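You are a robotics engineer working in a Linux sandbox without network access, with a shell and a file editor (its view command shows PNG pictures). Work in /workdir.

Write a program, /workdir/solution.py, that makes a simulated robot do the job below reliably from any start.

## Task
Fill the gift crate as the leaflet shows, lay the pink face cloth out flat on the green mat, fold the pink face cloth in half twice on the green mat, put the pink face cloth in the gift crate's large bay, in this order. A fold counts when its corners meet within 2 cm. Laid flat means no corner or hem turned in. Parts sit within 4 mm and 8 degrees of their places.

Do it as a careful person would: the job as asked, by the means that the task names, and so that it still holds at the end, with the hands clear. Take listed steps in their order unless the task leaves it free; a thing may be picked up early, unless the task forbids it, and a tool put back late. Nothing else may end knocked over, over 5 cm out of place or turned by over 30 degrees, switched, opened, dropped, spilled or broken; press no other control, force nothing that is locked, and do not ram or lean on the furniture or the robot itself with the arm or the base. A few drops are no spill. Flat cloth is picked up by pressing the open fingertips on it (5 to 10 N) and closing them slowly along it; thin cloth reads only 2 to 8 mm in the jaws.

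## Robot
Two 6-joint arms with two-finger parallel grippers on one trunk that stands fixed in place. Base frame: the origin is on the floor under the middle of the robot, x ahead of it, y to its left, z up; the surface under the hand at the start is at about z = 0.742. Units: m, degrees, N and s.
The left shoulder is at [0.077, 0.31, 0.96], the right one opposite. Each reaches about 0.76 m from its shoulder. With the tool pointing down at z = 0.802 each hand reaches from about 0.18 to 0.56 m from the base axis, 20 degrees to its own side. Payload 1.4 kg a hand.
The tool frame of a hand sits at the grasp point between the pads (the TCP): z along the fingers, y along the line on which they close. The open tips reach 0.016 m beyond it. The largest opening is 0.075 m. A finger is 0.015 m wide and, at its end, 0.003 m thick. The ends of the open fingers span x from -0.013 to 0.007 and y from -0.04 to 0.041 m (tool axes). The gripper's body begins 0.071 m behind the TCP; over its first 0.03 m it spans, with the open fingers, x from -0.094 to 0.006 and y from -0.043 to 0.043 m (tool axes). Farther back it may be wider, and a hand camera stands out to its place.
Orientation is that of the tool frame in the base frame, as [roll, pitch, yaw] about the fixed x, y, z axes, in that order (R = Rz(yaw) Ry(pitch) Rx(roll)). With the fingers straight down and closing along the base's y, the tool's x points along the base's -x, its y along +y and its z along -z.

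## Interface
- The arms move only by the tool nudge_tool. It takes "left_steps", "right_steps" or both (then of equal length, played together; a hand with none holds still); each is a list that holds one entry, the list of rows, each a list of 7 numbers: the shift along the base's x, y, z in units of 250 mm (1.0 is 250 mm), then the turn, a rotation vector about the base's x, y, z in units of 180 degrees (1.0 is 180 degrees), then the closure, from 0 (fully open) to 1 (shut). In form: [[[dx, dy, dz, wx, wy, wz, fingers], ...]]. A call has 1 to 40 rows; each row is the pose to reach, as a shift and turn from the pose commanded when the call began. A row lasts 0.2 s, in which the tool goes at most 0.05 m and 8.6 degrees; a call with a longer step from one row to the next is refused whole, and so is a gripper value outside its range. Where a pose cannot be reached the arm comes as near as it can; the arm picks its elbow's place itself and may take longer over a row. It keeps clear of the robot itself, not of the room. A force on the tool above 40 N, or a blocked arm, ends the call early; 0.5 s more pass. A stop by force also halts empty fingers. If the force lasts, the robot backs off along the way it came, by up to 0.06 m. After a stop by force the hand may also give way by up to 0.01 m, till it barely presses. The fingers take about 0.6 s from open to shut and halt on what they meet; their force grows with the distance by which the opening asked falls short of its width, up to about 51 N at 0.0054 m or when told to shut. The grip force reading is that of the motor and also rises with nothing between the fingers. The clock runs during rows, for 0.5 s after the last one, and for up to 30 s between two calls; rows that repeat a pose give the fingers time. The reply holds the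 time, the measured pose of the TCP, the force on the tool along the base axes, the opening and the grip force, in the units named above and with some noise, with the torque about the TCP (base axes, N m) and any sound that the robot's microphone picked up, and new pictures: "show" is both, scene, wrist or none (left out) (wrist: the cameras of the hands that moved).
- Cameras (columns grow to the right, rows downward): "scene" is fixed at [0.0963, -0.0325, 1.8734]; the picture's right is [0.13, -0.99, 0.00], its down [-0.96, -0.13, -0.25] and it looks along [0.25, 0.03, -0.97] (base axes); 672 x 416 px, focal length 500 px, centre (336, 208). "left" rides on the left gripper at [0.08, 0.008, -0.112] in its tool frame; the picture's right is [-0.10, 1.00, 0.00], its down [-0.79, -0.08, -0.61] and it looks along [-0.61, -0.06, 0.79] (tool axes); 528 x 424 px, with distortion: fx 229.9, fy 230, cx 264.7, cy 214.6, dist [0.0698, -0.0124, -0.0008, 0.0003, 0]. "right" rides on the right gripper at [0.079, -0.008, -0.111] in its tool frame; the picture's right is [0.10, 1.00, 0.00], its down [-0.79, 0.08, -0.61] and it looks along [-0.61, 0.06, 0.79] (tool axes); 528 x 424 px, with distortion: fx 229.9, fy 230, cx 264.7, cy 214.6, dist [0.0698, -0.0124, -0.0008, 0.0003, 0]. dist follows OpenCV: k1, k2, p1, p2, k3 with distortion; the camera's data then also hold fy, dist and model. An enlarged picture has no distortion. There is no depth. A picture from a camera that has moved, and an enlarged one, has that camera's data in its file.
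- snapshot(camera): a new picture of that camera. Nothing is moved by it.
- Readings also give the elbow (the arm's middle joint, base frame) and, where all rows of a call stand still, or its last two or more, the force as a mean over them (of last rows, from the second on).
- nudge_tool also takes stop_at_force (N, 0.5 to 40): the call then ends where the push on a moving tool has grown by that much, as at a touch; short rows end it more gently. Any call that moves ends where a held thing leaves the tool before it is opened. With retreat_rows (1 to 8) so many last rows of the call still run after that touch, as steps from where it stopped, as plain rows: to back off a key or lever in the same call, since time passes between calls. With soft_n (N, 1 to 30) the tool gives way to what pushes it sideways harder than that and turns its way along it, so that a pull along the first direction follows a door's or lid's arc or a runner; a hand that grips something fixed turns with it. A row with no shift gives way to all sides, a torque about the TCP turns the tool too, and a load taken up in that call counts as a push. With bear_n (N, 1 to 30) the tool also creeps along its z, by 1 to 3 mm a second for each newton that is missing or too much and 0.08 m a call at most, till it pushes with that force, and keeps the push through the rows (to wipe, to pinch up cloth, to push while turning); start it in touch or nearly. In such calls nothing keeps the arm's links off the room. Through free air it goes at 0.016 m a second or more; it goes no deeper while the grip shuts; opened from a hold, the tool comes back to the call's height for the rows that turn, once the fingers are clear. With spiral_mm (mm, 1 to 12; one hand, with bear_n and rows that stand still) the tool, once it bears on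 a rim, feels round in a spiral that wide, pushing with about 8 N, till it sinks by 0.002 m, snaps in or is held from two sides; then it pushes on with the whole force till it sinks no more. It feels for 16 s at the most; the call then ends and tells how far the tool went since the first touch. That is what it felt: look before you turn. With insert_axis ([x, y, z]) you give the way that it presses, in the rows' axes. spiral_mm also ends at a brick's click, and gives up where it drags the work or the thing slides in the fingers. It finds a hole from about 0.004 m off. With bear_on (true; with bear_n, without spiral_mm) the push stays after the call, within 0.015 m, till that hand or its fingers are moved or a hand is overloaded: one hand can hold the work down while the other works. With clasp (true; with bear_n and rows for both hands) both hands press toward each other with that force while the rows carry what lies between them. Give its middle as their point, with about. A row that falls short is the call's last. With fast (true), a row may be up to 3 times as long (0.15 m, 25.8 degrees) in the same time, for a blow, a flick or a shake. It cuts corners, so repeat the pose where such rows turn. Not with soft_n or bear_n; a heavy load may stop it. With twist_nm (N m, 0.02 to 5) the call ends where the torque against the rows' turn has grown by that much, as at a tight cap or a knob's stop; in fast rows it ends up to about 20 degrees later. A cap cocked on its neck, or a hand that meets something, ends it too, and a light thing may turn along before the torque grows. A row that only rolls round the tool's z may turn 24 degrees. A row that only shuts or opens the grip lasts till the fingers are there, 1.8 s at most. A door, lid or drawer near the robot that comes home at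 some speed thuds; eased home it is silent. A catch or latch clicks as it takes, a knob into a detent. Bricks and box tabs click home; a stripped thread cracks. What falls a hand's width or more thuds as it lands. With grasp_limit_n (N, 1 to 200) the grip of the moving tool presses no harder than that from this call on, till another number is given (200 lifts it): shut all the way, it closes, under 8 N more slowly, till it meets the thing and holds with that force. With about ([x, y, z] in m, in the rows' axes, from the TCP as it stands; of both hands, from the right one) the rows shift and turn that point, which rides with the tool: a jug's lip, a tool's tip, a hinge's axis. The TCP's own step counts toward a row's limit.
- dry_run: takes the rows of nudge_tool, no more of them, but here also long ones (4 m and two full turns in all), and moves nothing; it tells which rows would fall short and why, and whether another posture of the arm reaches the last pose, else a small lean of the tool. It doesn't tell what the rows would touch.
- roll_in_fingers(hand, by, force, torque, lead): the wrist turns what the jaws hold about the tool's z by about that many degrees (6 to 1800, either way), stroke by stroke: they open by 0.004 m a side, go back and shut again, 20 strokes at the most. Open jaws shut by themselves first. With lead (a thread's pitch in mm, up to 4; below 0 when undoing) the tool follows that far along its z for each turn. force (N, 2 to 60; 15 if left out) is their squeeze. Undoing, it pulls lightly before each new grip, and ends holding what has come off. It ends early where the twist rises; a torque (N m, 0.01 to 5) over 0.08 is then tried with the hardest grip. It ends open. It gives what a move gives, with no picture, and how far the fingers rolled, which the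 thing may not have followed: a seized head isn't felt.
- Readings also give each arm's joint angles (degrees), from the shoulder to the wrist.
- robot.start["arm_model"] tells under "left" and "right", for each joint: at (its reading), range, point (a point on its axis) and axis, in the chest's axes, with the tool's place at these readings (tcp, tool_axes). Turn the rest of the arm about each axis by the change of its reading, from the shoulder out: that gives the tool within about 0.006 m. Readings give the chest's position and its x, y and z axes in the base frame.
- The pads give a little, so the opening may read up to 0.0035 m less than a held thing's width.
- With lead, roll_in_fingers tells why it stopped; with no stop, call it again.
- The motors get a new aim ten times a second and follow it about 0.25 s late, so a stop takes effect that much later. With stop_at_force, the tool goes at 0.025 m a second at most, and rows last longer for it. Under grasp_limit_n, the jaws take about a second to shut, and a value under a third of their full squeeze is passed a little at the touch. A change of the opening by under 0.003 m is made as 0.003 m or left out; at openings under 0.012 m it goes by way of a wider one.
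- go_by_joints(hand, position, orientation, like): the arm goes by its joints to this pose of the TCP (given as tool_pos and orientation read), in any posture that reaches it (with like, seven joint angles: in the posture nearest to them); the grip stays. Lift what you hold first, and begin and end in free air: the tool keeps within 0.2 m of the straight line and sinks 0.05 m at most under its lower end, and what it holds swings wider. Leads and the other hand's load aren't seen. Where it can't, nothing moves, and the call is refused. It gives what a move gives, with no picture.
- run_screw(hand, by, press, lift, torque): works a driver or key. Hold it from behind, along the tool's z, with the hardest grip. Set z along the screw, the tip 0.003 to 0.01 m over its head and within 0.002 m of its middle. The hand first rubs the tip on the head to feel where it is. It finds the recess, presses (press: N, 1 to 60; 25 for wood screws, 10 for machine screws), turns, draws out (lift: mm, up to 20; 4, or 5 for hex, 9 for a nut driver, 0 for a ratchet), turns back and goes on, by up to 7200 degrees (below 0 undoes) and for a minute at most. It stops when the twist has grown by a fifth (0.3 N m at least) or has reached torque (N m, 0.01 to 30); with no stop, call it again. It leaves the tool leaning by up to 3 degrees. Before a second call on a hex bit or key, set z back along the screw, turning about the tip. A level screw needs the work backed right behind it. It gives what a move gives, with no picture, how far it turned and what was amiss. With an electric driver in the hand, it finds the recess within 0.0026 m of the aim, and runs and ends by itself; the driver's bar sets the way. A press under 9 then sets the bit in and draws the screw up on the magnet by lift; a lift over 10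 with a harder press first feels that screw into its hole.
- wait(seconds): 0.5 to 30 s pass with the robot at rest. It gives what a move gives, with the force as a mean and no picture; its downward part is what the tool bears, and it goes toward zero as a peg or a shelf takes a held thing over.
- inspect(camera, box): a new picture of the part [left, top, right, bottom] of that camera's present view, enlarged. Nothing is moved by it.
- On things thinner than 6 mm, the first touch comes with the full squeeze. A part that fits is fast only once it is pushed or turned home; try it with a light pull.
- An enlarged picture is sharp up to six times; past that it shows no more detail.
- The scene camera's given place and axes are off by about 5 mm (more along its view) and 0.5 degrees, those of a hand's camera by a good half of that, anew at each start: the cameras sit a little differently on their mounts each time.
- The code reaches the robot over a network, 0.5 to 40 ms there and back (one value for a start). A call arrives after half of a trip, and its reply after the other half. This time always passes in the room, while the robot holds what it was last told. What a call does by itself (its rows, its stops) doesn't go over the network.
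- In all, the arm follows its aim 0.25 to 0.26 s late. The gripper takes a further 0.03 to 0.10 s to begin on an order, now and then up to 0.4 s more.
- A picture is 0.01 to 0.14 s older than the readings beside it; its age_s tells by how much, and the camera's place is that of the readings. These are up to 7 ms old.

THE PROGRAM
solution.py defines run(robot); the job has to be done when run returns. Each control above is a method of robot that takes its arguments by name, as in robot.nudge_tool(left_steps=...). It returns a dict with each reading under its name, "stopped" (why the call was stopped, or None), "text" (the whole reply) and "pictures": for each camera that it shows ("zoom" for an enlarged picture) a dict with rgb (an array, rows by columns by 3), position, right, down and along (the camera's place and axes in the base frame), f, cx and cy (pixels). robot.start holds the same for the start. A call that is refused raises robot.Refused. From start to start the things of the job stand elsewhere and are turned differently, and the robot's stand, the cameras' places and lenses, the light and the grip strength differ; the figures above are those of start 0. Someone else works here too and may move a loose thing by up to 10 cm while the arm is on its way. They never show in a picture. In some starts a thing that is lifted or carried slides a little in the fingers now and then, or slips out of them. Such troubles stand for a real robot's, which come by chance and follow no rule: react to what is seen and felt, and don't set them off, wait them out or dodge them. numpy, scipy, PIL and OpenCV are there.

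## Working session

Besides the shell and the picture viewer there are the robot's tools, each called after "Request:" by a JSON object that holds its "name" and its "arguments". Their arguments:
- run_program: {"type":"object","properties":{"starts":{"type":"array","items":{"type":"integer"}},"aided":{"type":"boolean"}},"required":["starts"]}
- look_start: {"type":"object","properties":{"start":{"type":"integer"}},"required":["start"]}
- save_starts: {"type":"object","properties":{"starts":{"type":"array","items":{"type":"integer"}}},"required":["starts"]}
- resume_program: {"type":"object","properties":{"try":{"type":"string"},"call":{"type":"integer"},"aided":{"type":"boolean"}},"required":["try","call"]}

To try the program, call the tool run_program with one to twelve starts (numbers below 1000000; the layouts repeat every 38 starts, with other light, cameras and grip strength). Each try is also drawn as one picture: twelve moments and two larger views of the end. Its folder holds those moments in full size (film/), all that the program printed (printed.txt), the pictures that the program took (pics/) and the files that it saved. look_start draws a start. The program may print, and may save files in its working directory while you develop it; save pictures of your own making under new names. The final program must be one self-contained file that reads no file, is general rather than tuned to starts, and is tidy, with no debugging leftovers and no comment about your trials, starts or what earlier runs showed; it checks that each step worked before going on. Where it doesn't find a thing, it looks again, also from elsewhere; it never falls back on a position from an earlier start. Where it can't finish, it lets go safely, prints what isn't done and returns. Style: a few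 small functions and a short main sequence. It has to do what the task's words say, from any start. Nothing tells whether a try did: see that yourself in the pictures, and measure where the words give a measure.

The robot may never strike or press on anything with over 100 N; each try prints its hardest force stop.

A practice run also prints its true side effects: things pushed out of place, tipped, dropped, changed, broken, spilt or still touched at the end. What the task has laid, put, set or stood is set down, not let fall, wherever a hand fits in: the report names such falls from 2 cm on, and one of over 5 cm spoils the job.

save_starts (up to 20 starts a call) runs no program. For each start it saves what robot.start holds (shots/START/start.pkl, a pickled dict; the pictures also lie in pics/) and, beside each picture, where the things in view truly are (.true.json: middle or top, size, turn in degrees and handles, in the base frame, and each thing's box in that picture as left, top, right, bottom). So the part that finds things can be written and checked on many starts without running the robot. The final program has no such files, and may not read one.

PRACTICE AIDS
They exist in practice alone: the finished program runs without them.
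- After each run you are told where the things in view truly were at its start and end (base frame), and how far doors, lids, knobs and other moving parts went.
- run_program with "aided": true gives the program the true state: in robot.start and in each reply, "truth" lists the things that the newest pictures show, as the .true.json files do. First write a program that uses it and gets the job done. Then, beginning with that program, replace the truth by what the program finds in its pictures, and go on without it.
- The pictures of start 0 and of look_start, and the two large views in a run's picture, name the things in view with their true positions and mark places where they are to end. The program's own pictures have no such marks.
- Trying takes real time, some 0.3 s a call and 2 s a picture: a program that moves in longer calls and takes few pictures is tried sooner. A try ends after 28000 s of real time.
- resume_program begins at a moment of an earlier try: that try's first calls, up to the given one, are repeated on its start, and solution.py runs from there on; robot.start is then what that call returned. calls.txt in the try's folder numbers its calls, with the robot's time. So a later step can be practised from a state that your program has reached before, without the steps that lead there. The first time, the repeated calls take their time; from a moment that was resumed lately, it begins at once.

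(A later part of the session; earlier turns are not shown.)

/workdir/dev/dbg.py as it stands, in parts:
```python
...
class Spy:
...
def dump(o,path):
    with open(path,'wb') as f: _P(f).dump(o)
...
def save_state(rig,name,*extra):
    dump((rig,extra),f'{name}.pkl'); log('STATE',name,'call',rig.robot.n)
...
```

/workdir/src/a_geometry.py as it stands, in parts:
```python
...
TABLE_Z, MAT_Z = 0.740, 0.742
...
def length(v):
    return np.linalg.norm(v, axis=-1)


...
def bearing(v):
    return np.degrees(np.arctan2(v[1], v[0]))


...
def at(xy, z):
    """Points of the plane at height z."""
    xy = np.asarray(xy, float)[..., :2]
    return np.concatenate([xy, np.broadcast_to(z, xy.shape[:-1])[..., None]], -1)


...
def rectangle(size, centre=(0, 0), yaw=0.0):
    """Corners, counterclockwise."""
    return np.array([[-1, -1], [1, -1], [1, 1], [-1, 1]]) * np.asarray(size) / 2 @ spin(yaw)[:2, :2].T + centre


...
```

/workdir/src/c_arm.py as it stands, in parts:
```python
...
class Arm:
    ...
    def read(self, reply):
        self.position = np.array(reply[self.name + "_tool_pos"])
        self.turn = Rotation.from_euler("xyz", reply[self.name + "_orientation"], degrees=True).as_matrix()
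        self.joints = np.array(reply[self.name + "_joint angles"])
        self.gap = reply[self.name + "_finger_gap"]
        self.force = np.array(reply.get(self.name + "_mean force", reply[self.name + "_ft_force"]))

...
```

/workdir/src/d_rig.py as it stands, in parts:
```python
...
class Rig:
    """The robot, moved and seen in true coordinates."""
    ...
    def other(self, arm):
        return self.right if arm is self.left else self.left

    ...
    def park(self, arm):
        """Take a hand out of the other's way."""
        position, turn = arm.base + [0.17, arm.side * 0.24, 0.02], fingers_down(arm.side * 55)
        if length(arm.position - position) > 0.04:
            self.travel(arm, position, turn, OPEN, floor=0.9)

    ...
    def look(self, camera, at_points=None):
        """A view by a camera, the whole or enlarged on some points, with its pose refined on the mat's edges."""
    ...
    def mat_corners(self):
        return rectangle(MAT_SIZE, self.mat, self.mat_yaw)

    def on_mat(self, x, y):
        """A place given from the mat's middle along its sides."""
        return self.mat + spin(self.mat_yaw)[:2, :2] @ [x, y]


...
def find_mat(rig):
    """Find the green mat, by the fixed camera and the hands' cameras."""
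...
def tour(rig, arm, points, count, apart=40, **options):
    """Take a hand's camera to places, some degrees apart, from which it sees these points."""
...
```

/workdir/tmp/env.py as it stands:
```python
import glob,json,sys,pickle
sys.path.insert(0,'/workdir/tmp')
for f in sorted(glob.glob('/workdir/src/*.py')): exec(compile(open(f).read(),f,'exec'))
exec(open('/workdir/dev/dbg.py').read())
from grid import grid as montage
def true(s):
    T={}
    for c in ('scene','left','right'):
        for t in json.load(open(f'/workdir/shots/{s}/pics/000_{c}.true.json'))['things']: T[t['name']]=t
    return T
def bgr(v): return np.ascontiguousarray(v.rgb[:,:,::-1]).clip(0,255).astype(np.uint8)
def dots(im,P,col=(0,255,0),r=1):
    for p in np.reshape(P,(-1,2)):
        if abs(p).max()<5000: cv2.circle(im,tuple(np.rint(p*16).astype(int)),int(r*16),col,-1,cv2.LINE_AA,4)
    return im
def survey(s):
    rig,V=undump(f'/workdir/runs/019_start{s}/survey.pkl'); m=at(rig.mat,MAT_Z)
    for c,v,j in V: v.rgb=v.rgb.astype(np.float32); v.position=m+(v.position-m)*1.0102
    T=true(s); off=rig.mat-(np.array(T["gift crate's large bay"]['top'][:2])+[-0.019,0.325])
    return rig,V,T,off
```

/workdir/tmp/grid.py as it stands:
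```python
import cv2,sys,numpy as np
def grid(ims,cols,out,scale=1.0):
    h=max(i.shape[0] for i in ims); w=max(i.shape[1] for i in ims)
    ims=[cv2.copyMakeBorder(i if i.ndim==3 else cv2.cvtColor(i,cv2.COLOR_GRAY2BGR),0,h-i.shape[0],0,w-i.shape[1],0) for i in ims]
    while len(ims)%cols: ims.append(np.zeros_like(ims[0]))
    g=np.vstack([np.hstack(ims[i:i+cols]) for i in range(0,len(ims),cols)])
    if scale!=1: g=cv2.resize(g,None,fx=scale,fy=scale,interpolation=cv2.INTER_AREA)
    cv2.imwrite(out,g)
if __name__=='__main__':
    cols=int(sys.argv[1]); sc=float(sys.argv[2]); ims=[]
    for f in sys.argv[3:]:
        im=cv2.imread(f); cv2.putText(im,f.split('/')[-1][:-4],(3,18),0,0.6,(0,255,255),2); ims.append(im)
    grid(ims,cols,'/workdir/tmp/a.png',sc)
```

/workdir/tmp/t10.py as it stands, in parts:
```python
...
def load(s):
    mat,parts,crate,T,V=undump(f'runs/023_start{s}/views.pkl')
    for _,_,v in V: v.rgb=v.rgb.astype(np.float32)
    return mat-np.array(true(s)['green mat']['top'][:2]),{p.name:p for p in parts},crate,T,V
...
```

Request:
{"name": "run_program", "arguments": {"starts": [0,1,2,3,4,7,10,12], "aided": true}}

```text
start 0: the program ran to its end; ended at 320 s after 206 calls; force stops 0; side effects: none; picture: runs/026_start0/film.png
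truly, at the start (base frame, m): soap dish middle [0.269, 0.167, 0.751], turned 171.0 degrees; round soap middle [0.556, 0.173, 0.752], turned 39.0 degrees; bath oil vial middle [0.459, 0.24, 0.776], turned 99.0 degrees; salt jar middle [0.592, 0.296, 0.773], turned -76.0 degrees; pink face cloth middle [0.452, -0.106, 0.763], its own corners [[0.458, -0.034, 0.746], [0.4, -0.115, 0.745], [0.478, -0.242, 0.745], [0.531, -0.034, 0.746]], 34% lying open; green mat top [0.433, -0.075, 0.742], turned 90.0 degrees; gift crate's large bay top [0.452, -0.4, 0.745], turned 90.0 degrees; yellow cap middle [0.312, 0.391, 0.753], turned -90.0 degrees; green cap middle [0.353, 0.391, 0.753], turned -90.0 degrees; pink cap middle [0.312, 0.35, 0.753], turned -90.0 degrees; yellow cap middle [0.353, 0.35, 0.753], turned -90.0 degrees; pink cap middle [0.394, 0.391, 0.753], turned -90.0 degrees; green cap middle [0.312, 0.309, 0.753], turned -90.0 degrees; cap tray middle [0.353, 0.35, 0.744], turned -90.0 degrees; green cap middle [0.394, 0.35, 0.753], turned -90.0 degrees; yellow cap middle [0.353, 0.309, 0.753], turned -90.0 degrees
truly, at the end (base frame, m): soap dish middle [0.314, -0.353, 0.769], turned -90.0 degrees; round soap middle [0.312, -0.352, 0.793], turned -140.0 degrees; bath oil vial middle [0.312, -0.419, 0.794], turned 70.0 degrees; salt jar middle [0.312, -0.466, 0.791], turned 15.0 degrees; pink face cloth middle [0.452, -0.106, 0.763], its own corners [[0.458, -0.034, 0.746], [0.4, -0.115, 0.745], [0.478, -0.242, 0.745], [0.531, -0.034, 0.746]], 34% lying open; green mat top [0.433, -0.075, 0.742], turned 90.0 degrees; gift crate's large bay top [0.452, -0.4, 0.745], turned 90.0 degrees; lavender soap middle [0.368, -0.595, 0.752], turned -86.0 degrees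; yellow cap middle [0.312, 0.391, 0.753], turned -90.0 degrees; green cap middle [0.353, 0.391, 0.753], turned -90.0 degrees; mint lip balm middle [0.372, 0.704, 0.776], turned -40.0 degrees; gift crate middle [0.408, -0.4, 0.756], turned -90.0 degrees; pink cap middle [0.312, 0.35, 0.753], turned -90.0 degrees; brown soap box left front ear middle [0.321, -0.709, 0.741], turned to 0.0 degrees (shut 90.0, open 0.0); pink cap middle [0.394, 0.391, 0.753], turned -90.0 degrees; yellow cap middle [0.353, 0.35, 0.753], turned -90.0 degrees
truly, parts that move: brown soap box left front ear turns from 90 (shut) to 0 (open) degrees: 0 at the start, 0 to 0 on the way, 0 at the end; brown soap box left side turns from 90 (shut) to 0 (open) degrees: 0 at the start, 0 to 0 on the way, 0 at the end; brown soap box inner wall turns from 90 (shut) to 0 (open) degrees: 0 at the start, 0 to 0 on the way, 0 at the end; brown soap box wall top turns from 90 (shut) to 0 (open) degrees: 0 at the start, 0 to 0 on the way, 0 at the end; brown soap box left back ear turns from 90 (shut) to 0 (open) degrees: 0 at the start, 0 to 0 on the way, 0 at the end

start 1: the program ran to its end; ended at 210 s after 133 calls; force stops 0; side effects: none; picture: runs/026_start1/film.png
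truly, at the start (base frame, m): soap dish middle [0.284, 0.406, 0.751], turned 164.0 degrees; round soap middle [0.631, 0.337, 0.752], turned 53.0 degrees; bath oil vial middle [0.45, 0.37, 0.776], turned 106.0 degrees; salt jar middle [0.522, 0.416, 0.773], turned -43.0 degrees; pink face cloth middle [0.4, 0.176, 0.764], its own corners [[0.397, 0.252, 0.748], [0.355, 0.16, 0.745], [0.445, 0.049, 0.745], [0.462, 0.257, 0.747]], 32% lying open; green mat top [0.383, 0.125, 0.742], turned 90.0 degrees; gift crate's large bay top [0.402, -0.2, 0.745], turned 90.0 degrees; pink cap middle [0.344, 0.509, 0.753], turned -90.0 degrees; yellow cap middle [0.303, 0.509, 0.753], turned -90.0 degrees; green cap middle [0.262, 0.509, 0.753], turned -90.0 degrees; gift crate middle [0.358, -0.2, 0.756], turned -90.0 degrees; display sign middle [0.458, 0.55, 0.78], turned -90.0 degrees; green cap middle [0.344, 0.55, 0.753], turned -90.0 degrees; yellow cap middle [0.303, 0.55, 0.753], turned -90.0 degrees; cap tray middle [0.303, 0.55, 0.744], turned -90.0 degrees; pink cap middle [0.262, 0.55, 0.753], turned -90.0 degrees
truly, at the end (base frame, m): soap dish middle [0.263, -0.154, 0.769], turned 90.0 degrees; round soap middle [0.262, -0.154, 0.793], turned 24.0 degrees; bath oil vial middle [0.519, 0.357, 0.752], turned 77.0 degrees; salt jar middle [0.522, 0.416, 0.773], turned -43.0 degrees; pink face cloth middle [0.4, 0.176, 0.764], its own corners [[0.397, 0.252, 0.748], [0.355, 0.16, 0.745], [0.445, 0.049, 0.745], [0.462, 0.257, 0.747]], 32% lying open; green mat top [0.383, 0.125, 0.742], turned 90.0 degrees; gift crate's large bay top [0.402, -0.2, 0.745], turned 90.0 degrees; brown soap box left front ear middle [0.271, -0.509, 0.741], turned to 0.0 degrees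 (shut 90.0, open 0.0); brown soap box inner wall middle [0.227, -0.62, 0.741], turned to 0.0 degrees (shut 90.0, open 0.0); brown soap box wall top middle [0.25, -0.62, 0.741], turned to 0.0 degrees (shut 90.0, open 0.0); brown soap box front wall middle [0.273, -0.62, 0.741], turned to -0.0 degrees (shut 90.0, open 0.0); pink cap middle [0.344, 0.509, 0.753], turned -90.0 degrees; display sign middle [0.458, 0.55, 0.78], turned -90.0 degrees; brown soap box left side middle [0.366, -0.509, 0.741], turned to 0.0 degrees (shut 90.0, open 0.0); sign rest middle [0.458, 0.55, 0.749], turned -90.0 degrees; brown soap box middle [0.366, -0.62, 0.741], turned -90.0 degrees
truly, parts that move: brown soap box left front ear turns from 90 (shut) to 0 (open) degrees: 0 at the start, 0 to 0 on the way, 0 at the end; brown soap box wall top turns from 90 (shut) to 0 (open) degrees: 0 at the start, 0 to 0 on the way, 0 at the end; brown soap box inner wall turns from 90 (shut) to 0 (open) degrees: 0 at the start, 0 to 0 on the way, 0 at the end; brown soap box front wall turns from 90 (shut) to 0 (open) degrees: -0 at the start, -0 to -0 on the way, -0 at the end; brown soap box left side turns from 90 (shut) to 0 (open) degrees: 0 at the start, 0 to 0 on the way, 0 at the end; brown soap box right front ear turns from 90 (shut) to 0 (open) degrees: 0 at the start, 0 to 0 on the way, 0 at the end; brown soap box back wall turns from 90 (shut) to 0 (open) degrees: -0 at the start, -0 to -0 on the way, -0 at the end; brown soap box right back ear turns from 90 (shut) to 0 (open) degrees: 0 at the start, 0 to 0 on the way, 0 at the end
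TROUBLE the bath oil vial slipped out of the fingers

start 2: the program ran to its end; ended at 340 s after 230 calls; force stops 0; side effects: none; picture: runs/026_start2/film.png
truly, at the start (base frame, m): soap dish middle [0.269, 0.235, 0.751], turned -95.0 degrees; round soap middle [0.424, 0.265, 0.752], turned 165.0 degrees; bath oil vial middle [0.642, 0.263, 0.776], turned -52.0 degrees; salt jar middle [0.502, 0.147, 0.775], turned 175.0 degrees; pink face cloth middle [0.422, -0.064, 0.763], its own corners [[0.433, -0.005, 0.749], [0.367, -0.071, 0.745], [0.44, -0.207, 0.745], [0.489, 0.005, 0.746]], 33% lying open; green mat top [0.433, -0.025, 0.742], turned 90.0 degrees; gift crate's large bay top [0.452, -0.35, 0.745], turned 90.0 degrees; yellow cap middle [0.312, 0.441, 0.753], turned -90.0 degrees; pink cap middle [0.312, 0.4, 0.753], turned -90.0 degrees; green cap middle [0.353, 0.441, 0.753], turned -90.0 degrees; yellow cap middle [0.353, 0.4, 0.753], turned -90.0 degrees; green cap middle [0.312, 0.359, 0.753], turned -90.0 degrees; cap tray middle [0.353, 0.4, 0.744], turned -90.0 degrees; pink cap middle [0.394, 0.441, 0.753], turned -90.0 degrees; yellow cap middle [0.353, 0.359, 0.753], turned -90.0 degrees; green cap middle [0.394, 0.4, 0.753], turned -90.0 degrees
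truly, at the end (base frame, m): soap dish middle [0.314, -0.302, 0.769], turned 90.0 degrees; round soap middle [0.315, -0.303, 0.793], turned -133.0 degrees; bath oil vial middle [0.314, -0.369, 0.794], turned 84.0 degrees; salt jar middle [0.314, -0.416, 0.791], turned 88.0 degrees; pink face cloth middle [0.422, -0.064, 0.763], its own corners [[0.433, -0.005, 0.749], [0.367, -0.071, 0.745], [0.44, -0.207, 0.745], [0.489, 0.005, 0.746]], 33% lying open; green mat top [0.433, -0.025, 0.742], turned 90.0 degrees; gift crate's large bay top [0.454, -0.35, 0.745], turned 90.0 degrees; yellow cap middle [0.312, 0.441, 0.753], turned -90.0 degrees; green cap middle [0.353, 0.441, 0.753], turned -90.0 degrees; lavender soap middle [0.368, -0.545, 0.752], turned -86.0 degrees; pink cap middle [0.312, 0.4, 0.753], turned -90.0 degrees; brown soap box left front ear middle [0.321, -0.659, 0.741], turned to 0.0 degrees (shut 90.0, open 0.0); yellow cap middle [0.353, 0.4, 0.753], turned -90.0 degrees; pink cap middle [0.394, 0.441, 0.753], turned -90.0 degrees; cap tray middle [0.353, 0.4, 0.744], turned -90.0 degrees; green cap middle [0.312, 0.359, 0.753], turned -90.0 degrees
truly, parts that move: brown soap box left front ear turns from 90 (shut) to 0 (open) degrees: 0 at the start, 0 to 0 on the way, 0 at the end; brown soap box left side turns from 90 (shut) to 0 (open) degrees: 0 at the start, 0 to 0 on the way, 0 at the end; brown soap box inner wall turns from 90 (shut) to 0 (open) degrees: 0 at the start, 0 to 0 on the way, 0 at the end; brown soap box wall top turns from 90 (shut) to 0 (open) degrees: 0 at the start, 0 to 0 on the way, 0 at the end; brown soap box front wall turns from 90 (shut) to 0 (open) degrees: -0 at the start, -0 to -0 on the way, -0 at the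 end; brown soap box left back ear turns from 90 (shut) to 0 (open) degrees: 0 at the start, 0 to 0 on the way, 0 at the end

start 3: the program ran to its end; ended at 63 s after 40 calls; force stops 0; side effects: none; picture: runs/026_start3/film.png
truly, at the start (base frame, m): soap dish middle [0.263, 0.154, 0.751], turned -5.0 degrees; round soap middle [0.446, 0.151, 0.752], turned 48.0 degrees; bath oil vial middle [0.353, 0.114, 0.776], turned -79.0 degrees; salt jar middle [0.586, 0.176, 0.773], turned 41.0 degrees; pink face cloth middle [0.406, -0.139, 0.762], its own corners [[0.391, -0.064, 0.746], [0.354, -0.16, 0.745], [0.461, -0.267, 0.745], [0.47, -0.051, 0.746]], 35% lying open; green mat top [0.383, -0.125, 0.742], turned 90.0 degrees; gift crate's large bay top [0.402, -0.45, 0.745], turned 90.0 degrees; green cap middle [0.303, 0.341, 0.753], turned -90.0 degrees; yellow cap middle [0.262, 0.341, 0.753], turned -90.0 degrees; pink cap middle [0.344, 0.341, 0.753], turned -90.0 degrees; yellow cap middle [0.303, 0.3, 0.753], turned -90.0 degrees; pink cap middle [0.262, 0.3, 0.753], turned -90.0 degrees; green cap middle [0.344, 0.3, 0.753], turned -90.0 degrees; cap tray middle [0.303, 0.3, 0.744], turned -90.0 degrees; lip balm display middle [0.413, 0.5, 0.782], turned -90.0 degrees; yellow cap middle [0.303, 0.259, 0.753], turned -90.0 degrees
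truly, at the end (base frame, m): soap dish middle [0.275, 0.147, 0.751], turned -40.0 degrees; round soap middle [0.446, 0.151, 0.752], turned 48.0 degrees; bath oil vial middle [0.353, 0.114, 0.776], turned -79.0 degrees; salt jar middle [0.586, 0.176, 0.773], turned 41.0 degrees; pink face cloth middle [0.406, -0.139, 0.762], its own corners [[0.391, -0.064, 0.746], [0.354, -0.16, 0.745], [0.461, -0.267, 0.745], [0.47, -0.051, 0.746]], 35% lying open; gift crate's large bay top [0.402, -0.45, 0.745], turned 90.0 degrees; green cap middle [0.262, 0.259, 0.753], turned -90.0 degrees; yellow cap middle [0.303, 0.259, 0.753], turned -90.0 degrees; pink cap middle [0.344, 0.259, 0.753], turned -90.0 degrees; pink cap middle [0.262, 0.3, 0.753], turned -90.0 degrees; yellow cap middle [0.303, 0.3, 0.753], turned -90.0 degrees; cap tray middle [0.303, 0.3, 0.744], turned -90.0 degrees; green cap middle [0.344, 0.3, 0.753], turned -90.0 degrees; yellow cap middle [0.262, 0.341, 0.753], turned -90.0 degrees; green cap middle [0.303, 0.341, 0.753], turned -90.0 degrees; pink cap middle [0.344, 0.341, 0.753], turned -90.0 degrees
truly, parts that move: brown soap box left front ear turns from 90 (shut) to 0 (open) degrees: 0 at the start, 0 to 0 on the way, 0 at the end; brown soap box left side turns from 90 (shut) to 0 (open) degrees: 0 at the start, 0 to 0 on the way, 0 at the end
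TROUBLE the soap dish slipped out of the fingers

start 4: the program ran to its end; ended at 357 s after 235 calls; force stops 0; side effects: none; picture: runs/026_start4/film.png
truly, at the start (base frame, m): soap dish middle [0.257, 0.253, 0.751], turned 109.0 degrees; round soap middle [0.393, 0.225, 0.752], turned -92.0 degrees; bath oil vial middle [0.593, 0.218, 0.776], turned 136.0 degrees; salt jar middle [0.742, 0.125, 0.773], turned 13.0 degrees; pink face cloth middle [0.388, -0.007, 0.763], its own corners [[0.368, 0.066, 0.751], [0.338, -0.034, 0.745], [0.452, -0.13, 0.745], [0.428, 0.087, 0.747]], 34% lying open; green mat top [0.383, -0.025, 0.742], turned 90.0 degrees; gift crate's large bay top [0.402, -0.35, 0.745], turned 90.0 degrees; yellow cap middle [0.262, 0.441, 0.753], turned -90.0 degrees; green cap middle [0.303, 0.441, 0.753], turned -90.0 degrees; pink cap middle [0.262, 0.4, 0.753], turned -90.0 degrees; yellow cap middle [0.303, 0.4, 0.753], turned -90.0 degrees; pink cap middle [0.344, 0.441, 0.753], turned -90.0 degrees; green cap middle [0.262, 0.359, 0.753], turned -90.0 degrees; green cap middle [0.344, 0.4, 0.753], turned -90.0 degrees; cap tray middle [0.303, 0.4, 0.744], turned -90.0 degrees; yellow cap middle [0.303, 0.359, 0.753], turned -90.0 degrees
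truly, at the end (base frame, m): soap dish middle [0.265, -0.304, 0.769], turned -90.0 degrees; round soap middle [0.265, -0.304, 0.793], turned 105.0 degrees; bath oil vial middle [0.263, -0.369, 0.794], turned 164.0 degrees; salt jar middle [0.264, -0.416, 0.791], turned -18.0 degrees; pink face cloth middle [0.389, -0.007, 0.762], its own corners [[0.368, 0.065, 0.751], [0.338, -0.034, 0.745], [0.451, -0.13, 0.745], [0.428, 0.087, 0.747]], 35% lying open; green mat top [0.383, -0.025, 0.742], turned 90.0 degrees; gift crate's large bay top [0.403, -0.35, 0.745], turned 90.0 degrees; yellow cap middle [0.262, 0.441, 0.753], turned -90.0 degrees; lavender soap middle [0.318, -0.545, 0.752], turned -86.0 degrees; green cap middle [0.303, 0.441, 0.753], turned -90.0 degrees; pink cap middle [0.262, 0.4, 0.753], turned -90.0 degrees; pink cap middle [0.344, 0.441, 0.753], turned -90.0 degrees; yellow cap middle [0.303, 0.4, 0.753], turned -90.0 degrees; brown soap box left front ear middle [0.271, -0.659, 0.741], turned to 0.0 degrees (shut 90.0, open 0.0); cap tray middle [0.303, 0.4, 0.744], turned -90.0 degrees; green cap middle [0.344, 0.4, 0.753], turned -90.0 degrees
truly, parts that move: brown soap box left front ear turns from 90 (shut) to 0 (open) degrees: 0 at the start, 0 to 0 on the way, 0 at the end; brown soap box left side turns from 90 (shut) to 0 (open) degrees: 0 at the start, 0 to 0 on the way, 0 at the end; brown soap box left lid wing turns from 90 (shut) to 0 (open) degrees: 0 at the start, 0 to 0 on the way, 0 at the end

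start 7: the program ran to its end; ended at 388 s after 251 calls; force stops 0; side effects: none; picture: runs/026_start7/film.png
truly, at the start (base frame, m): soap dish middle [0.486, 0.24, 0.751], turned 21.0 degrees; round soap middle [0.37, 0.189, 0.753], turned -89.0 degrees; bath oil vial middle [0.363, 0.259, 0.776], turned -127.0 degrees; salt jar middle [0.586, 0.26, 0.773], turned 37.0 degrees; pink face cloth middle [0.386, 0.046, 0.763], its own corners [[0.395, 0.119, 0.748], [0.335, 0.051, 0.745], [0.409, -0.094, 0.745], [0.441, 0.118, 0.747]], 34% lying open; green mat top [0.383, -0.025, 0.742], turned 90.0 degrees; gift crate's large bay top [0.402, -0.35, 0.745], turned 90.0 degrees; yellow cap middle [0.261, 0.442, 0.753], turned -90.0 degrees; green cap middle [0.303, 0.442, 0.753], turned -90.0 degrees; pink cap middle [0.261, 0.4, 0.753], turned -90.0 degrees; yellow cap middle [0.303, 0.4, 0.753], turned -90.0 degrees; pink cap middle [0.344, 0.442, 0.753], turned -90.0 degrees; green cap middle [0.261, 0.359, 0.753], turned -90.0 degrees; green cap middle [0.344, 0.4, 0.753], turned -90.0 degrees; cap tray middle [0.303, 0.4, 0.744], turned -90.0 degrees; yellow cap middle [0.303, 0.359, 0.753], turned -90.0 degrees
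truly, at the end (base frame, m): soap dish middle [0.264, -0.303, 0.769], turned 90.0 degrees; round soap middle [0.264, -0.304, 0.793], turned -151.0 degrees; bath oil vial middle [0.262, -0.369, 0.794], turned 8.0 degrees; salt jar middle [0.264, -0.417, 0.791], turned 141.0 degrees; pink face cloth middle [0.386, 0.046, 0.763], its own corners [[0.395, 0.119, 0.748], [0.335, 0.051, 0.745], [0.409, -0.094, 0.745], [0.441, 0.118, 0.747]], 34% lying open; green mat top [0.383, -0.025, 0.742], turned 90.0 degrees; gift crate's large bay top [0.402, -0.35, 0.745], turned 90.0 degrees; lavender soap middle [0.318, -0.545, 0.752], turned -86.0 degrees; yellow cap middle [0.261, 0.442, 0.753], turned -90.0 degrees; green cap middle [0.303, 0.442, 0.753], turned -90.0 degrees; brown soap box left front ear middle [0.272, -0.659, 0.741], turned to 0.0 degrees (shut 90.0, open 0.0); pink cap middle [0.261, 0.4, 0.753], turned -90.0 degrees; pink cap middle [0.344, 0.442, 0.753], turned -90.0 degrees; yellow cap middle [0.303, 0.4, 0.753], turned -90.0 degrees; cap tray middle [0.303, 0.4, 0.744], turned -90.0 degrees; green cap middle [0.344, 0.4, 0.753], turned -90.0 degrees
truly, parts that move: brown soap box left side turns from 90 (shut) to 0 (open) degrees: 0 at the start, 0 to 0 on the way, 0 at the end; brown soap box left front ear turns from 90 (shut) to 0 (open) degrees: 0 at the start, 0 to 0 on the way, 0 at the end; brown soap box inner wall turns from 90 (shut) to 0 (open) degrees: 0 at the start, 0 to 0 on the way, 0 at the end; brown soap box left back ear turns from 90 (shut) to 0 (open) degrees: 0 at the start, 0 to 0 on the way, 0 at the end; brown soap box wall top turns from 90 (shut) to 0 (open) degrees: 0 at the start, 0 to 0 on the way, 0 at the end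; brown soap box front wall turns from 90 (shut) to 0 (open) degrees: -0 at the start, -0 to -0 on the way, -0 at the end

start 10: the program ran to its end; ended at 266 s after 162 calls; force stops 0; side effects: none; picture: runs/026_start10/film.png
truly, at the start (base frame, m): soap dish middle [0.291, 0.248, 0.751], turned 147.0 degrees; round soap middle [0.449, 0.213, 0.752], turned 172.0 degrees; bath oil vial middle [0.478, 0.363, 0.776], turned -42.0 degrees; salt jar middle [0.572, 0.238, 0.773], turned -83.0 degrees; pink face cloth middle [0.353, 0.011, 0.762], its own corners [[0.355, 0.071, 0.746], [0.292, 0.007, 0.745], [0.38, -0.132, 0.745], [0.424, 0.087, 0.749]], 37% lying open; green mat top [0.333, -0.025, 0.742], turned 90.0 degrees; gift crate's large bay top [0.352, -0.35, 0.745], turned 90.0 degrees; green cap middle [0.253, 0.441, 0.753], turned -90.0 degrees; pink cap middle [0.294, 0.442, 0.753], turned -90.0 degrees; yellow cap middle [0.211, 0.441, 0.753], turned -90.0 degrees; yellow cap middle [0.253, 0.4, 0.753], turned -90.0 degrees; green cap middle [0.294, 0.4, 0.753], turned -90.0 degrees; pink cap middle [0.211, 0.4, 0.753], turned -90.0 degrees; cap tray middle [0.253, 0.4, 0.744], turned -90.0 degrees; yellow cap middle [0.253, 0.359, 0.753], turned -90.0 degrees; pink cap middle [0.294, 0.359, 0.753], turned -90.0 degrees
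truly, at the end (base frame, m): soap dish middle [0.229, -0.304, 0.769], turned 90.0 degrees; round soap middle [0.227, -0.304, 0.793], turned -173.0 degrees; bath oil vial middle [0.311, -0.365, 0.781], turned 30.0 degrees; salt jar middle [0.572, 0.238, 0.773], turned -83.0 degrees; pink face cloth middle [0.353, 0.011, 0.762], its own corners [[0.355, 0.071, 0.746], [0.292, 0.007, 0.745], [0.38, -0.132, 0.745], [0.424, 0.087, 0.749]], 37% lying open; green mat top [0.333, -0.025, 0.742], turned 90.0 degrees; gift crate's large bay top [0.367, -0.349, 0.745], turned 90.0 degrees; gift crate middle [0.323, -0.349, 0.756], turned -90.0 degrees; lavender soap middle [0.268, -0.545, 0.752], turned -86.0 degrees; charcoal soap middle [0.378, -0.55, 0.752], turned -95.0 degrees; green cap middle [0.253, 0.441, 0.753], turned -90.0 degrees; yellow cap middle [0.211, 0.441, 0.753], turned -90.0 degrees; pink cap middle [0.294, 0.442, 0.753], turned -90.0 degrees; lip balm display middle [0.363, 0.6, 0.782], turned -90.0 degrees; yellow cap middle [0.253, 0.4, 0.753], turned -90.0 degrees; pink cap middle [0.211, 0.4, 0.753], turned -90.0 degrees
truly, parts that move: brown soap box left side turns from 90 (shut) to 0 (open) degrees: 0 at the start, 0 to 0 on the way, 0 at the end; brown soap box inner wall turns from 90 (shut) to 0 (open) degrees: 0 at the start, 0 to 0 on the way, 0 at the end; brown soap box left back ear turns from 90 (shut) to 0 (open) degrees: 0 at the start, 0 to 0 on the way, 0 at the end; brown soap box left front ear turns from 90 (shut) to 0 (open) degrees: 0 at the start, 0 to 0 on the way, 0 at the end; brown soap box front wall turns from 90 (shut) to 0 (open) degrees: -0 at the start, -0 to -0 on the way, -0 at the end; brown soap box wall top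 turns from 90 (shut) to 0 (open) degrees: 0 at the start, 0 to 0 on the way, 0 at the end; brown soap box back wall turns from 90 (shut) to 0 (open) degrees: -0 at the start, -0 to -0 on the way, -0 at the end; brown soap box left lid wing turns from 90 (shut) to 0 (open) degrees: 0 at the start, 0 to 0 on the way, 0 at the end
TROUBLE the bath oil vial slipped out of the fingers

start 12: the program ran to its end; ended at 200 s after 123 calls; force stops 0; side effects: none; picture: runs/026_start12/film.png
truly, at the start (base frame, m): soap dish middle [0.275, 0.247, 0.751], turned 21.0 degrees; round soap middle [0.651, 0.205, 0.752], turned -38.0 degrees; bath oil vial middle [0.527, 0.211, 0.776], turned 121.0 degrees; salt jar middle [0.371, 0.213, 0.773], turned -171.0 degrees; pink face cloth middle [0.367, 0.005, 0.763], its own corners [[0.371, 0.071, 0.745], [0.311, -0.004, 0.745], [0.387, -0.14, 0.745], [0.417, 0.079, 0.745]], 35% lying open; green mat top [0.383, -0.025, 0.742], turned 90.0 degrees; gift crate's large bay top [0.402, -0.35, 0.745], turned 90.0 degrees; yellow cap middle [0.262, 0.441, 0.753], turned -90.0 degrees; green cap middle [0.303, 0.441, 0.753], turned -90.0 degrees; pink cap middle [0.262, 0.4, 0.753], turned -90.0 degrees; yellow cap middle [0.303, 0.4, 0.753], turned -90.0 degrees; pink cap middle [0.344, 0.441, 0.753], turned -90.0 degrees; green cap middle [0.262, 0.359, 0.753], turned -90.0 degrees; green cap middle [0.344, 0.4, 0.753], turned -90.0 degrees; cap tray middle [0.303, 0.4, 0.744], turned -90.0 degrees; yellow cap middle [0.303, 0.359, 0.753], turned -90.0 degrees
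truly, at the end (base frame, m): soap dish middle [0.264, -0.304, 0.769], turned -90.0 degrees; round soap middle [0.262, -0.058, 0.754], turned -171.0 degrees; bath oil vial middle [0.527, 0.211, 0.776], turned 121.0 degrees; salt jar middle [0.371, 0.213, 0.773], turned -171.0 degrees; pink face cloth middle [0.367, 0.005, 0.763], its own corners [[0.371, 0.071, 0.745], [0.311, -0.004, 0.745], [0.387, -0.14, 0.745], [0.417, 0.079, 0.745]], 35% lying open; green mat top [0.383, -0.025, 0.742], turned 90.0 degrees; gift crate's large bay top [0.402, -0.35, 0.745], turned 90.0 degrees; lavender soap middle [0.318, -0.545, 0.752], turned -86.0 degrees; yellow cap middle [0.262, 0.441, 0.753], turned -90.0 degrees; green cap middle [0.303, 0.441, 0.753], turned -90.0 degrees; brown soap box left front ear middle [0.271, -0.659, 0.741], turned to 0.0 degrees (shut 90.0, open 0.0); pink cap middle [0.262, 0.4, 0.753], turned -90.0 degrees; yellow cap middle [0.303, 0.4, 0.753], turned -90.0 degrees; pink cap middle [0.344, 0.441, 0.753], turned -90.0 degrees; cap tray middle [0.303, 0.4, 0.744], turned -90.0 degrees; green cap middle [0.262, 0.359, 0.753], turned -90.0 degrees
truly, parts that move: brown soap box left front ear turns from 90 (shut) to 0 (open) degrees: 0 at the start, 0 to 0 on the way, 0 at the end; brown soap box left side turns from 90 (shut) to 0 (open) degrees: 0 at the start, 0 to 0 on the way, 0 at the end; brown soap box wall top turns from 90 (shut) to 0 (open) degrees: 0 at the start, 0 to 0 on the way, 0 at the end; brown soap box inner wall turns from 90 (shut) to 0 (open) degrees: 0 at the start, 0 to 0 on the way, 0 at the end; brown soap box left back ear turns from 90 (shut) to 0 (open) degrees: 0 at the start, 0 to 0 on the way, 0 at the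 end
TROUBLE the round soap slipped out of the fingers
```

```bash
cd /workdir; for s in 1 3 10 12; do echo "== $s"; tail -7 runs/026_start$s/log.txt | cut -c1-330; tail -9 runs/026_start$s/calls.txt | cut -c1-200; done
```

```text
== 1
117   186   left? 0.85 0.90 [0.0, -0.2, -0.0] [-0.8  0.6  0.1] err [-0.1, 1.5, -0.1] tilt 0
121   191   left? 0.94 0.96 [0.1, -0.3, 0.4] [-1.  -0.6 -0.1] err [-0.1, 1.8, 0.1] tilt 0
121   191 PLAN bath oil vial left 0.0177 at [250.0, 0.0, 742.0] yaw 45->-60 lean 0 gap 0.048
125   200 hover True [-0.1, 0.1, -0.6] err [0.8, -0.1, 0.3] tilt 0 fit 1.0/0.95
129   205 down [-1.5, -0.4, 2.8]
  TEXT 131 nudge_tool stopped in row 6 (left hand): the held thing left the tool; the commanded pose is now the measured one
STATE filled call 133
125 200.3 s inspect
126 201.3 s nudge_tool
127 202.1 s nudge_tool
128 202.8 s nudge_tool
129 205.3 s nudge_tool
130 207.2 s nudge_tool
131 208.9 s nudge_tool
132 209.9 s wait
133 209.9 s inspect
== 3
 30    39 PLAN soap dish left 0.0052 at [250.0, 0.0, 742.0] yaw -27->33 lean 0 gap 0.075
 34    55 hover True [0.4, 0.4, 1.6] err [-0.1, 0.8, 3.1] tilt 0 fit 1.0/0.97
 36    58 down [0.8, 0.2, -0.6]
  TEXT 38 nudge_tool stopped in row 5 (left hand): the held thing left the tool; the commanded pose is now the measured one
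STATE filled call 40
32 54.2 s nudge_tool
33 55.2 s wait
34 55.3 s inspect
35 56.4 s nudge_tool
36 57.8 s nudge_tool
37 59.6 s nudge_tool
38 61.7 s nudge_tool
39 62.7 s wait
40 62.7 s inspect
== 10
143   232 held [1.1, -0.1, 0.5] [0. 0. 0.] err [-8.1, -4.1, 2.6] tilt 1 fit 0.4/0.92
148   237 stood left 0.0083 fit 0.4/0.92
150   240 PLAN bath oil vial right 0.0132 at [228.4, -381.5, 755.0] yaw 105->-90 lean 0 gap 0.037
154   252 hover True [12.0, 4.7, 1.1] err [2.8, -0.5, 1.1] tilt 0 fit 0.9/0.96
157   256 down [-0.4, 1.3, 1.0]
  TEXT 162 nudge_tool stopped in row 1 (right hand): the held thing left the tool; the commanded pose is now the measured one
STATE filled call 162
154 251.6 s inspect
155 252.7 s nudge_tool
156 253.4 s nudge_tool
157 256.0 s nudge_tool
158 257.7 s nudge_tool
159 264.4 s nudge_tool
160 265.4 s wait
161 265.5 s inspect
162 266.2 s nudge_tool
== 12
105   166 held [-1.1, 0.2, 13.8] [ 1.2 -1.4  0.3] err [0.6, 2.3, 0.1] tilt 2 fit 0.9/0.94
110   171 stood left 0.0043 fit 0.9/0.94
112   174 PLAN round soap right 0.0048 at [262.0, -290.4, 780.6] yaw 89->-92 lean 0 gap 0.075
116   187 hover True [-0.6, 3.5, -1.3] err [-0.6, 4.8, -1.3] tilt 0 fit 1.0/1.00
118   190 down [0.6, 0.6, -0.6]
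  TEXT 120 nudge_tool stopped in row 12 (right hand): the held thing left the tool; the commanded pose is now the measured one
STATE filled call 123
115 187.3 s wait
116 187.3 s inspect
117 188.3 s nudge_tool
118 189.9 s nudge_tool
119 191.6 s nudge_tool
120 195.1 s nudge_tool
121 196.1 s wait
122 196.1 s inspect
123 200.4 s nudge_tool
```

View /workdir/runs/026_start1/film.png

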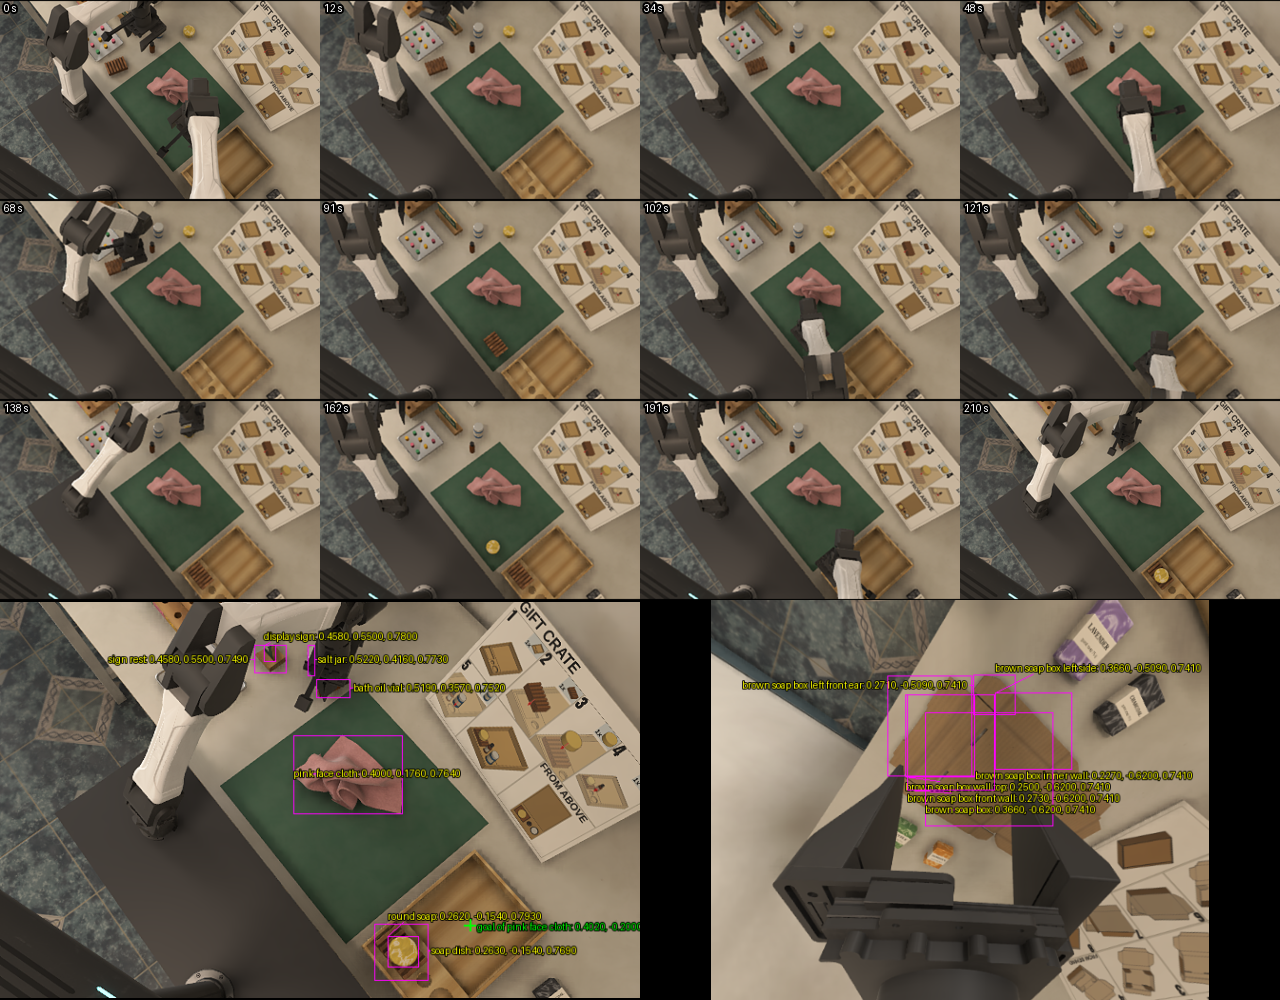

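```bash
cd /workdir
python3 - <<'E'
import pickle
s=pickle.load(open('/workdir/shots/0/start.pkl','rb'))
print(s['arm_model']['right']['range'])
E
grep -c . runs/026_start*/log.txt; grep -E "PLAN|held|stood" runs/026_start7/log.txt | cut -c1-140
```

```text
[[-148.0, 173.0], [-88.0, 118.0], [0.0, 0.0], [2.0, 175.0], [-88.0, 88.0], [2.0, 178.0], [-118.0, 118.0]]
runs/026_start0/log.txt:77
runs/026_start1/log.txt:43
runs/026_start10/log.txt:51
runs/026_start12/log.txt:35
runs/026_start2/log.txt:89
runs/026_start3/log.txt:5
runs/026_start4/log.txt:91
runs/026_start7/log.txt:87
 30    42 PLAN soap dish left 0.0089 at [250.0, 0.0, 742.0] yaw 21->-84 lean 10 gap 0.069
 34    57 PLAN soap dish left 0.0080 at [250.0, 0.0, 742.0] yaw 22->-53 lean 0 gap 0.069
 43    70 held [0.3, 0.9, 0.0] [-0.4 -0.2 -0.1] err [0.7, 0.4, 2.4] tilt 0 fit 0.8/0.98
 46    74 stood left 0.0076 fit 0.8/0.98
 48    76 PLAN soap dish right 0.0156 at [255.5, -303.5, 757.5] yaw -53->90 lean 0 gap 0.075
 58    98 held [0.2, 5.1, 5.4] [-4.6 -0.1 -0.3] err [0.0, -0.9, -0.1] tilt 5 fit 0.8/0.87
 80   117 PLAN round soap left 0.0104 at [250.0, 0.0, 742.0] yaw -45->-105 lean 10 gap 0.075
 92   141 held [-0.5, -1.0, -0.6] [ 2.5 -1.1 -0.4] err [0.2, -2.7, 1.2] tilt 3 fit 0.7/1.00
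 96   145 stood left 0.0076 fit 0.7/1.00
 98   149 PLAN round soap right 0.0067 at [256.6, -301.8, 780.4] yaw 90->90 lean 0 gap 0.075
109   172 held [1.1, -0.7, -0.5] [0. 0. 0.] err [1.4, 1.5, 0.1] tilt 1 fit 0.6/0.91
125   187 PLAN bath oil vial left 0.0179 at [250.0, 0.0, 742.0] yaw -15->-60 lean 0 gap 0.048
136   208 held [-0.4, -0.0, -0.0] [-0.1  0.  -0. ] err [0.1, -1.3, 2.0] tilt 1 fit 0.4/0.96
139   212 stood left 0.0065 fit 0.4/0.96
141   215 PLAN bath oil vial right 0.0153 at [256.8, -367.9, 757.3] yaw 90->-90 lean 0 gap 0.048
152   242 held [1.6, -0.1, -2.5] [-0.1  0.1  0. ] err [-1.6, -1.4, -0.5] tilt 2 fit 0.5/1.00
174   260 PLAN salt jar left 0.0160 at [250.0, 0.0, 742.0] yaw 105->-60 lean 10 gap 0.066
201   308 PLAN salt jar left 0.0156 at [250.0, 0.0, 742.0] yaw -0->-90 lean 20 gap 0.066
214   334 held [-0.7, -0.2, -0.3] [-0. -0. -0.] err [-0.1, -2.0, -0.2] tilt 0 fit 0.6/0.86
219   339 stood left 0.0060 fit 0.6/0.86
221   342 PLAN salt jar right 0.0173 at [255.3, -416.8, 757.4] yaw 75->-90 lean 0 gap 0.066
231   368 held [1.8, 1.3, -0.4] [ 0.   0.1 -0. ] err [-1.5, -1.3, -1.1] tilt 1 fit 0.6/0.97
```

```bash
cd /workdir && cat > dev/c1.py <<'E'
def run(robot):
    rig=Rig(Spy(robot)); find_mat(rig); V=[rig.look('scene')]
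    P=at(rectangle((0.3,0.36),rig.on_mat(0.02,-0.01)),MAT_Z)
    for arm in rig.arms:
        rig.park(rig.other(arm))
        for _ in tour(rig,arm,at(rig.mat_corners(),MAT_Z),3):
            V.append(rig.look(arm.name)); V.append(rig.look(arm.name,P))
    rig.park(rig.right); V.append(rig.look('scene',at(rig.mat_corners(),MAT_Z)))
    for v in V: v.rgb=v.rgb.astype(np.uint8)
    dump((rig.mat,V,rig.robot.T),'views.pkl'); save_state(rig,'cal')
E
ls runs/010_start5 runs/011_start5 runs/011_start5/pics | head -70; python3 - <<'E'
exec(open('/workdir/tmp/env.py').read())
for s in range(38):
    T=true(s); c=np.array(T['pink face cloth']['own_corners']); m=np.array(T["gift crate's large bay"]['top'][:2])+[-0.019,0.325] if "gift crate's large bay" in T else np.array(T['green mat']['top'][:2])
    e=c[3]-c[2]
    print(s,m.round(3),((c[:,:2]-m)*1000).astype(int).tolist(),((c[:,2]-.742)*1000).astype(int),int(length(e)*1000),int(bearing(e)-90))
E
```

```text
runs/010_start5:
cal.pkl
calls.txt
film
film.png
log.txt
pics
printed.txt
s01_start.png
s02_up.png
solution.py
up.pkl

runs/011_start5:
calls.txt
film
film.png
flat.pkl
log.txt
pics
printed.txt
s03_back.png
s04_half.png
s05_down.png
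s06_flat.png
solution.py

runs/011_start5/pics:
053_zoom.json
053_zoom.png
056_zoom.json
056_zoom.png
059_zoom.json
059_zoom.png
061_zoom.json
061_zoom.png
066_zoom.json
066_zoom.png
068_zoom.json
068_zoom.png
071_zoom.json
071_zoom.png
0 [ 0.433 -0.075] [[25, 41], [-32, -39], [44, -166], [98, 41]] [4 3 3 4] 214 -14
1 [0.383 0.125] [[14, 127], [-28, 35], [62, -76], [79, 132]] [6 3 3 5] 208 -4
2 [ 0.433 -0.025] [[0, 19], [-66, -46], [7, -182], [55, 29]] [7 3 3 4] 217 -13
3 [ 0.383 -0.125] [[8, 61], [-29, -35], [78, -142], [86, 74]] [4 3 3 4] 216 -2
4 [ 0.383 -0.025] [[-15, 90], [-44, -9], [69, -105], [44, 111]] [9 3 3 5] 218 6
5 [ 0.433 -0.075] [[-8, 68], [-50, -27], [57, -131], [48, 86]] [4 3 3 5] 218 2
6 [0.383 0.125] [[48, 106], [-19, 42], [54, -101], [85, 114]] [6 3 3 4] 218 -7
7 [ 0.383 -0.025] [[12, 143], [-47, 75], [25, -69], [57, 142]] [6 3 3 5] 214 -8
8 [ 0.483 -0.025] [[-14, 53], [-78, -8], [0, -154], [80, 48]] [6 3 3 7] 218 -21
9 [0.383 0.025] [[38, 23], [-21, -55], [64, -176], [118, 26]] [3 3 3 4] 210 -14
10 [ 0.333 -0.025] [[22, 95], [-40, 31], [47, -107], [91, 111]] [4 3 3 7] 223 -11
11 [ 0.383 -0.075] [[-3, 93], [-32, -11], [93, -110], [65, 103]] [9 3 3 7] 215 7
12 [ 0.383 -0.025] [[-12, 95], [-72, 20], [4, -115], [33, 103]] [3 3 3 3] 221 -7
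13 [0.333 0.075] [[13, 134], [-44, 52], [33, -75], [76, 135]] [9 3 3 5] 215 -11
14 [ 0.433 -0.025] [[4, 104], [-37, 7], [68, -99], [65, 118]] [6 3 3 5] 218 0
15 [0.383 0.075] [[66, 72], [14, -10], [92, -131], [136, 74]] [6 3 3 5] 210 -11
16 [0.383 0.075] [[56, 147], [1, 64], [90, -53], [123, 151]] [3 3 3 5] 206 -8
17 [ 0.483 -0.075] [[-7, 97], [-31, -3], [95, -92], [45, 124]] [3 3 3 4] 221 13
18 [0.383 0.075] [[-5, 91], [-27, -8], [99, -82], [62, 123]] [4 3 3 4] 208 10
19 [ 0.433 -0.125] [[9, 36], [-42, -39], [51, -177], [71, 39]] [3 3 3 5] 216 -5
20 [ 0.433 -0.075] [[19, 83], [-57, 27], [-4, -130], [78, 70]] [6 3 3 4] 217 -22
21 [ 0.383 -0.025] [[-7, 89], [-43, -14], [71, -114], [57, 102]] [9 3 3 5] 217 3
22 [ 0.433 -0.075] [[-63, 92], [-75, -7], [52, -83], [6, 124]] [5 3 3 4] 213 12
23 [ 0.333 -0.125] [[2, 112], [-30, 10], [86, -90], [66, 127]] [9 3 3 7] 217 5
24 [0.433 0.025] [[59, 64], [3, -27], [94, -142], [130, 64]] [3 3 3 4] 210 -10
25 [0.383 0.025] [[67, 97], [6, 14], [93, -104], [142, 97]] [3 3 3 4] 207 -13
26 [ 0.433 -0.125] [[-31, 51], [-66, -49], [43, -148], [31, 70]] [3 3 3 5] 218 3
27 [ 0.333 -0.025] [[0, 91], [-71, 33], [-8, -116], [59, 85]] [4 3 3 6] 213 -18
28 [0.433 0.025] [[-26, 115], [-50, 15], [72, -66], [43, 141]] [4 3 3 4] 208 7
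29 [ 0.333 -0.025] [[-23, 23], [-46, -81], [82, -168], [41, 45]] [4 3 3 5] 217 10
30 [ 0.383 -0.125] [[9, 61], [-32, -32], [71, -141], [71, 74]] [7 3 3 5] 215 0
31 [ 0.383 -0.125] [[28, 117], [-28, 37], [64, -100], [91, 131]] [3 3 3 4] 232 -6
32 [ 0.433 -0.025] [[18, 51], [-26, -41], [65, -158], [100, 50]] [7 3 3 4] 211 -9
33 [ 0.383 -0.275] [[-2, 131], [-29, 27], [88, -65], [61, 151]] [9 3 3 5] 218 7
34 [ 0.433 -0.025] [[61, 16], [10, -72], [99, -190], [137, 14]] [7 3 3 5] 208 -10
35 [ 0.333 -0.075] [[-14, 75], [-50, -21], [66, -117], [42, 100]] [3 3 3 5] 218 6
36 [ 0.383 -0.075] [[36, 106], [-21, 34], [63, -96], [114, 117]] [3 3 3 5] 219 -13
37 [ 0.383 -0.075] [[10, 63], [-60, 1], [13, -142], [42, 66]] [5 3 3 4] 210 -8
```

```bash
cd /workdir && python3 tmp/grid.py 3 1 runs/010_start5/s01_start.png runs/011_start5/pics/066_zoom.png runs/011_start5/pics/068_zoom.png runs/011_start5/s06_flat.png $(ls runs/013_start5/s*fold1.png) $(ls runs/014_start5/s*fold2.png); ls runs/01[2-6]_start5/*.png
```

```text
runs/012_start5/film.png
runs/012_start5/s07_flat.png
runs/012_start5/s08_pinched.png
runs/012_start5/s09_top.png
runs/012_start5/s10_down.png
runs/012_start5/s11_open.png
runs/012_start5/s12_fold1.png
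runs/013_start5/film.png
runs/013_start5/s07_flat.png
runs/013_start5/s08_pinched.png
runs/013_start5/s09_top.png
runs/013_start5/s10_down.png
runs/013_start5/s11_open.png
runs/013_start5/s12_fold1.png
runs/014_start5/film.png
runs/014_start5/s13_f1.png
runs/014_start5/s14_pinched.png
runs/014_start5/s15_top.png
runs/014_start5/s16_down.png
runs/014_start5/s17_open.png
runs/014_start5/s18_fold2.png
runs/015_start5/film.png
runs/015_start5/s19_f2.png
runs/015_start5/s20_pinched.png
runs/015_start5/s21_up.png
runs/015_start5/s22_over.png
runs/015_start5/s23_down.png
runs/015_start5/s24_open.png
runs/015_start5/s25_bay.png
runs/016_start5/film.png
runs/016_start5/s19_f2.png
runs/016_start5/s20_pinched.png
runs/016_start5/s21_up.png
runs/016_start5/s22_over.png
runs/016_start5/s23_down.png
runs/016_start5/s24_open.png
runs/016_start5/s25_bay.png
```

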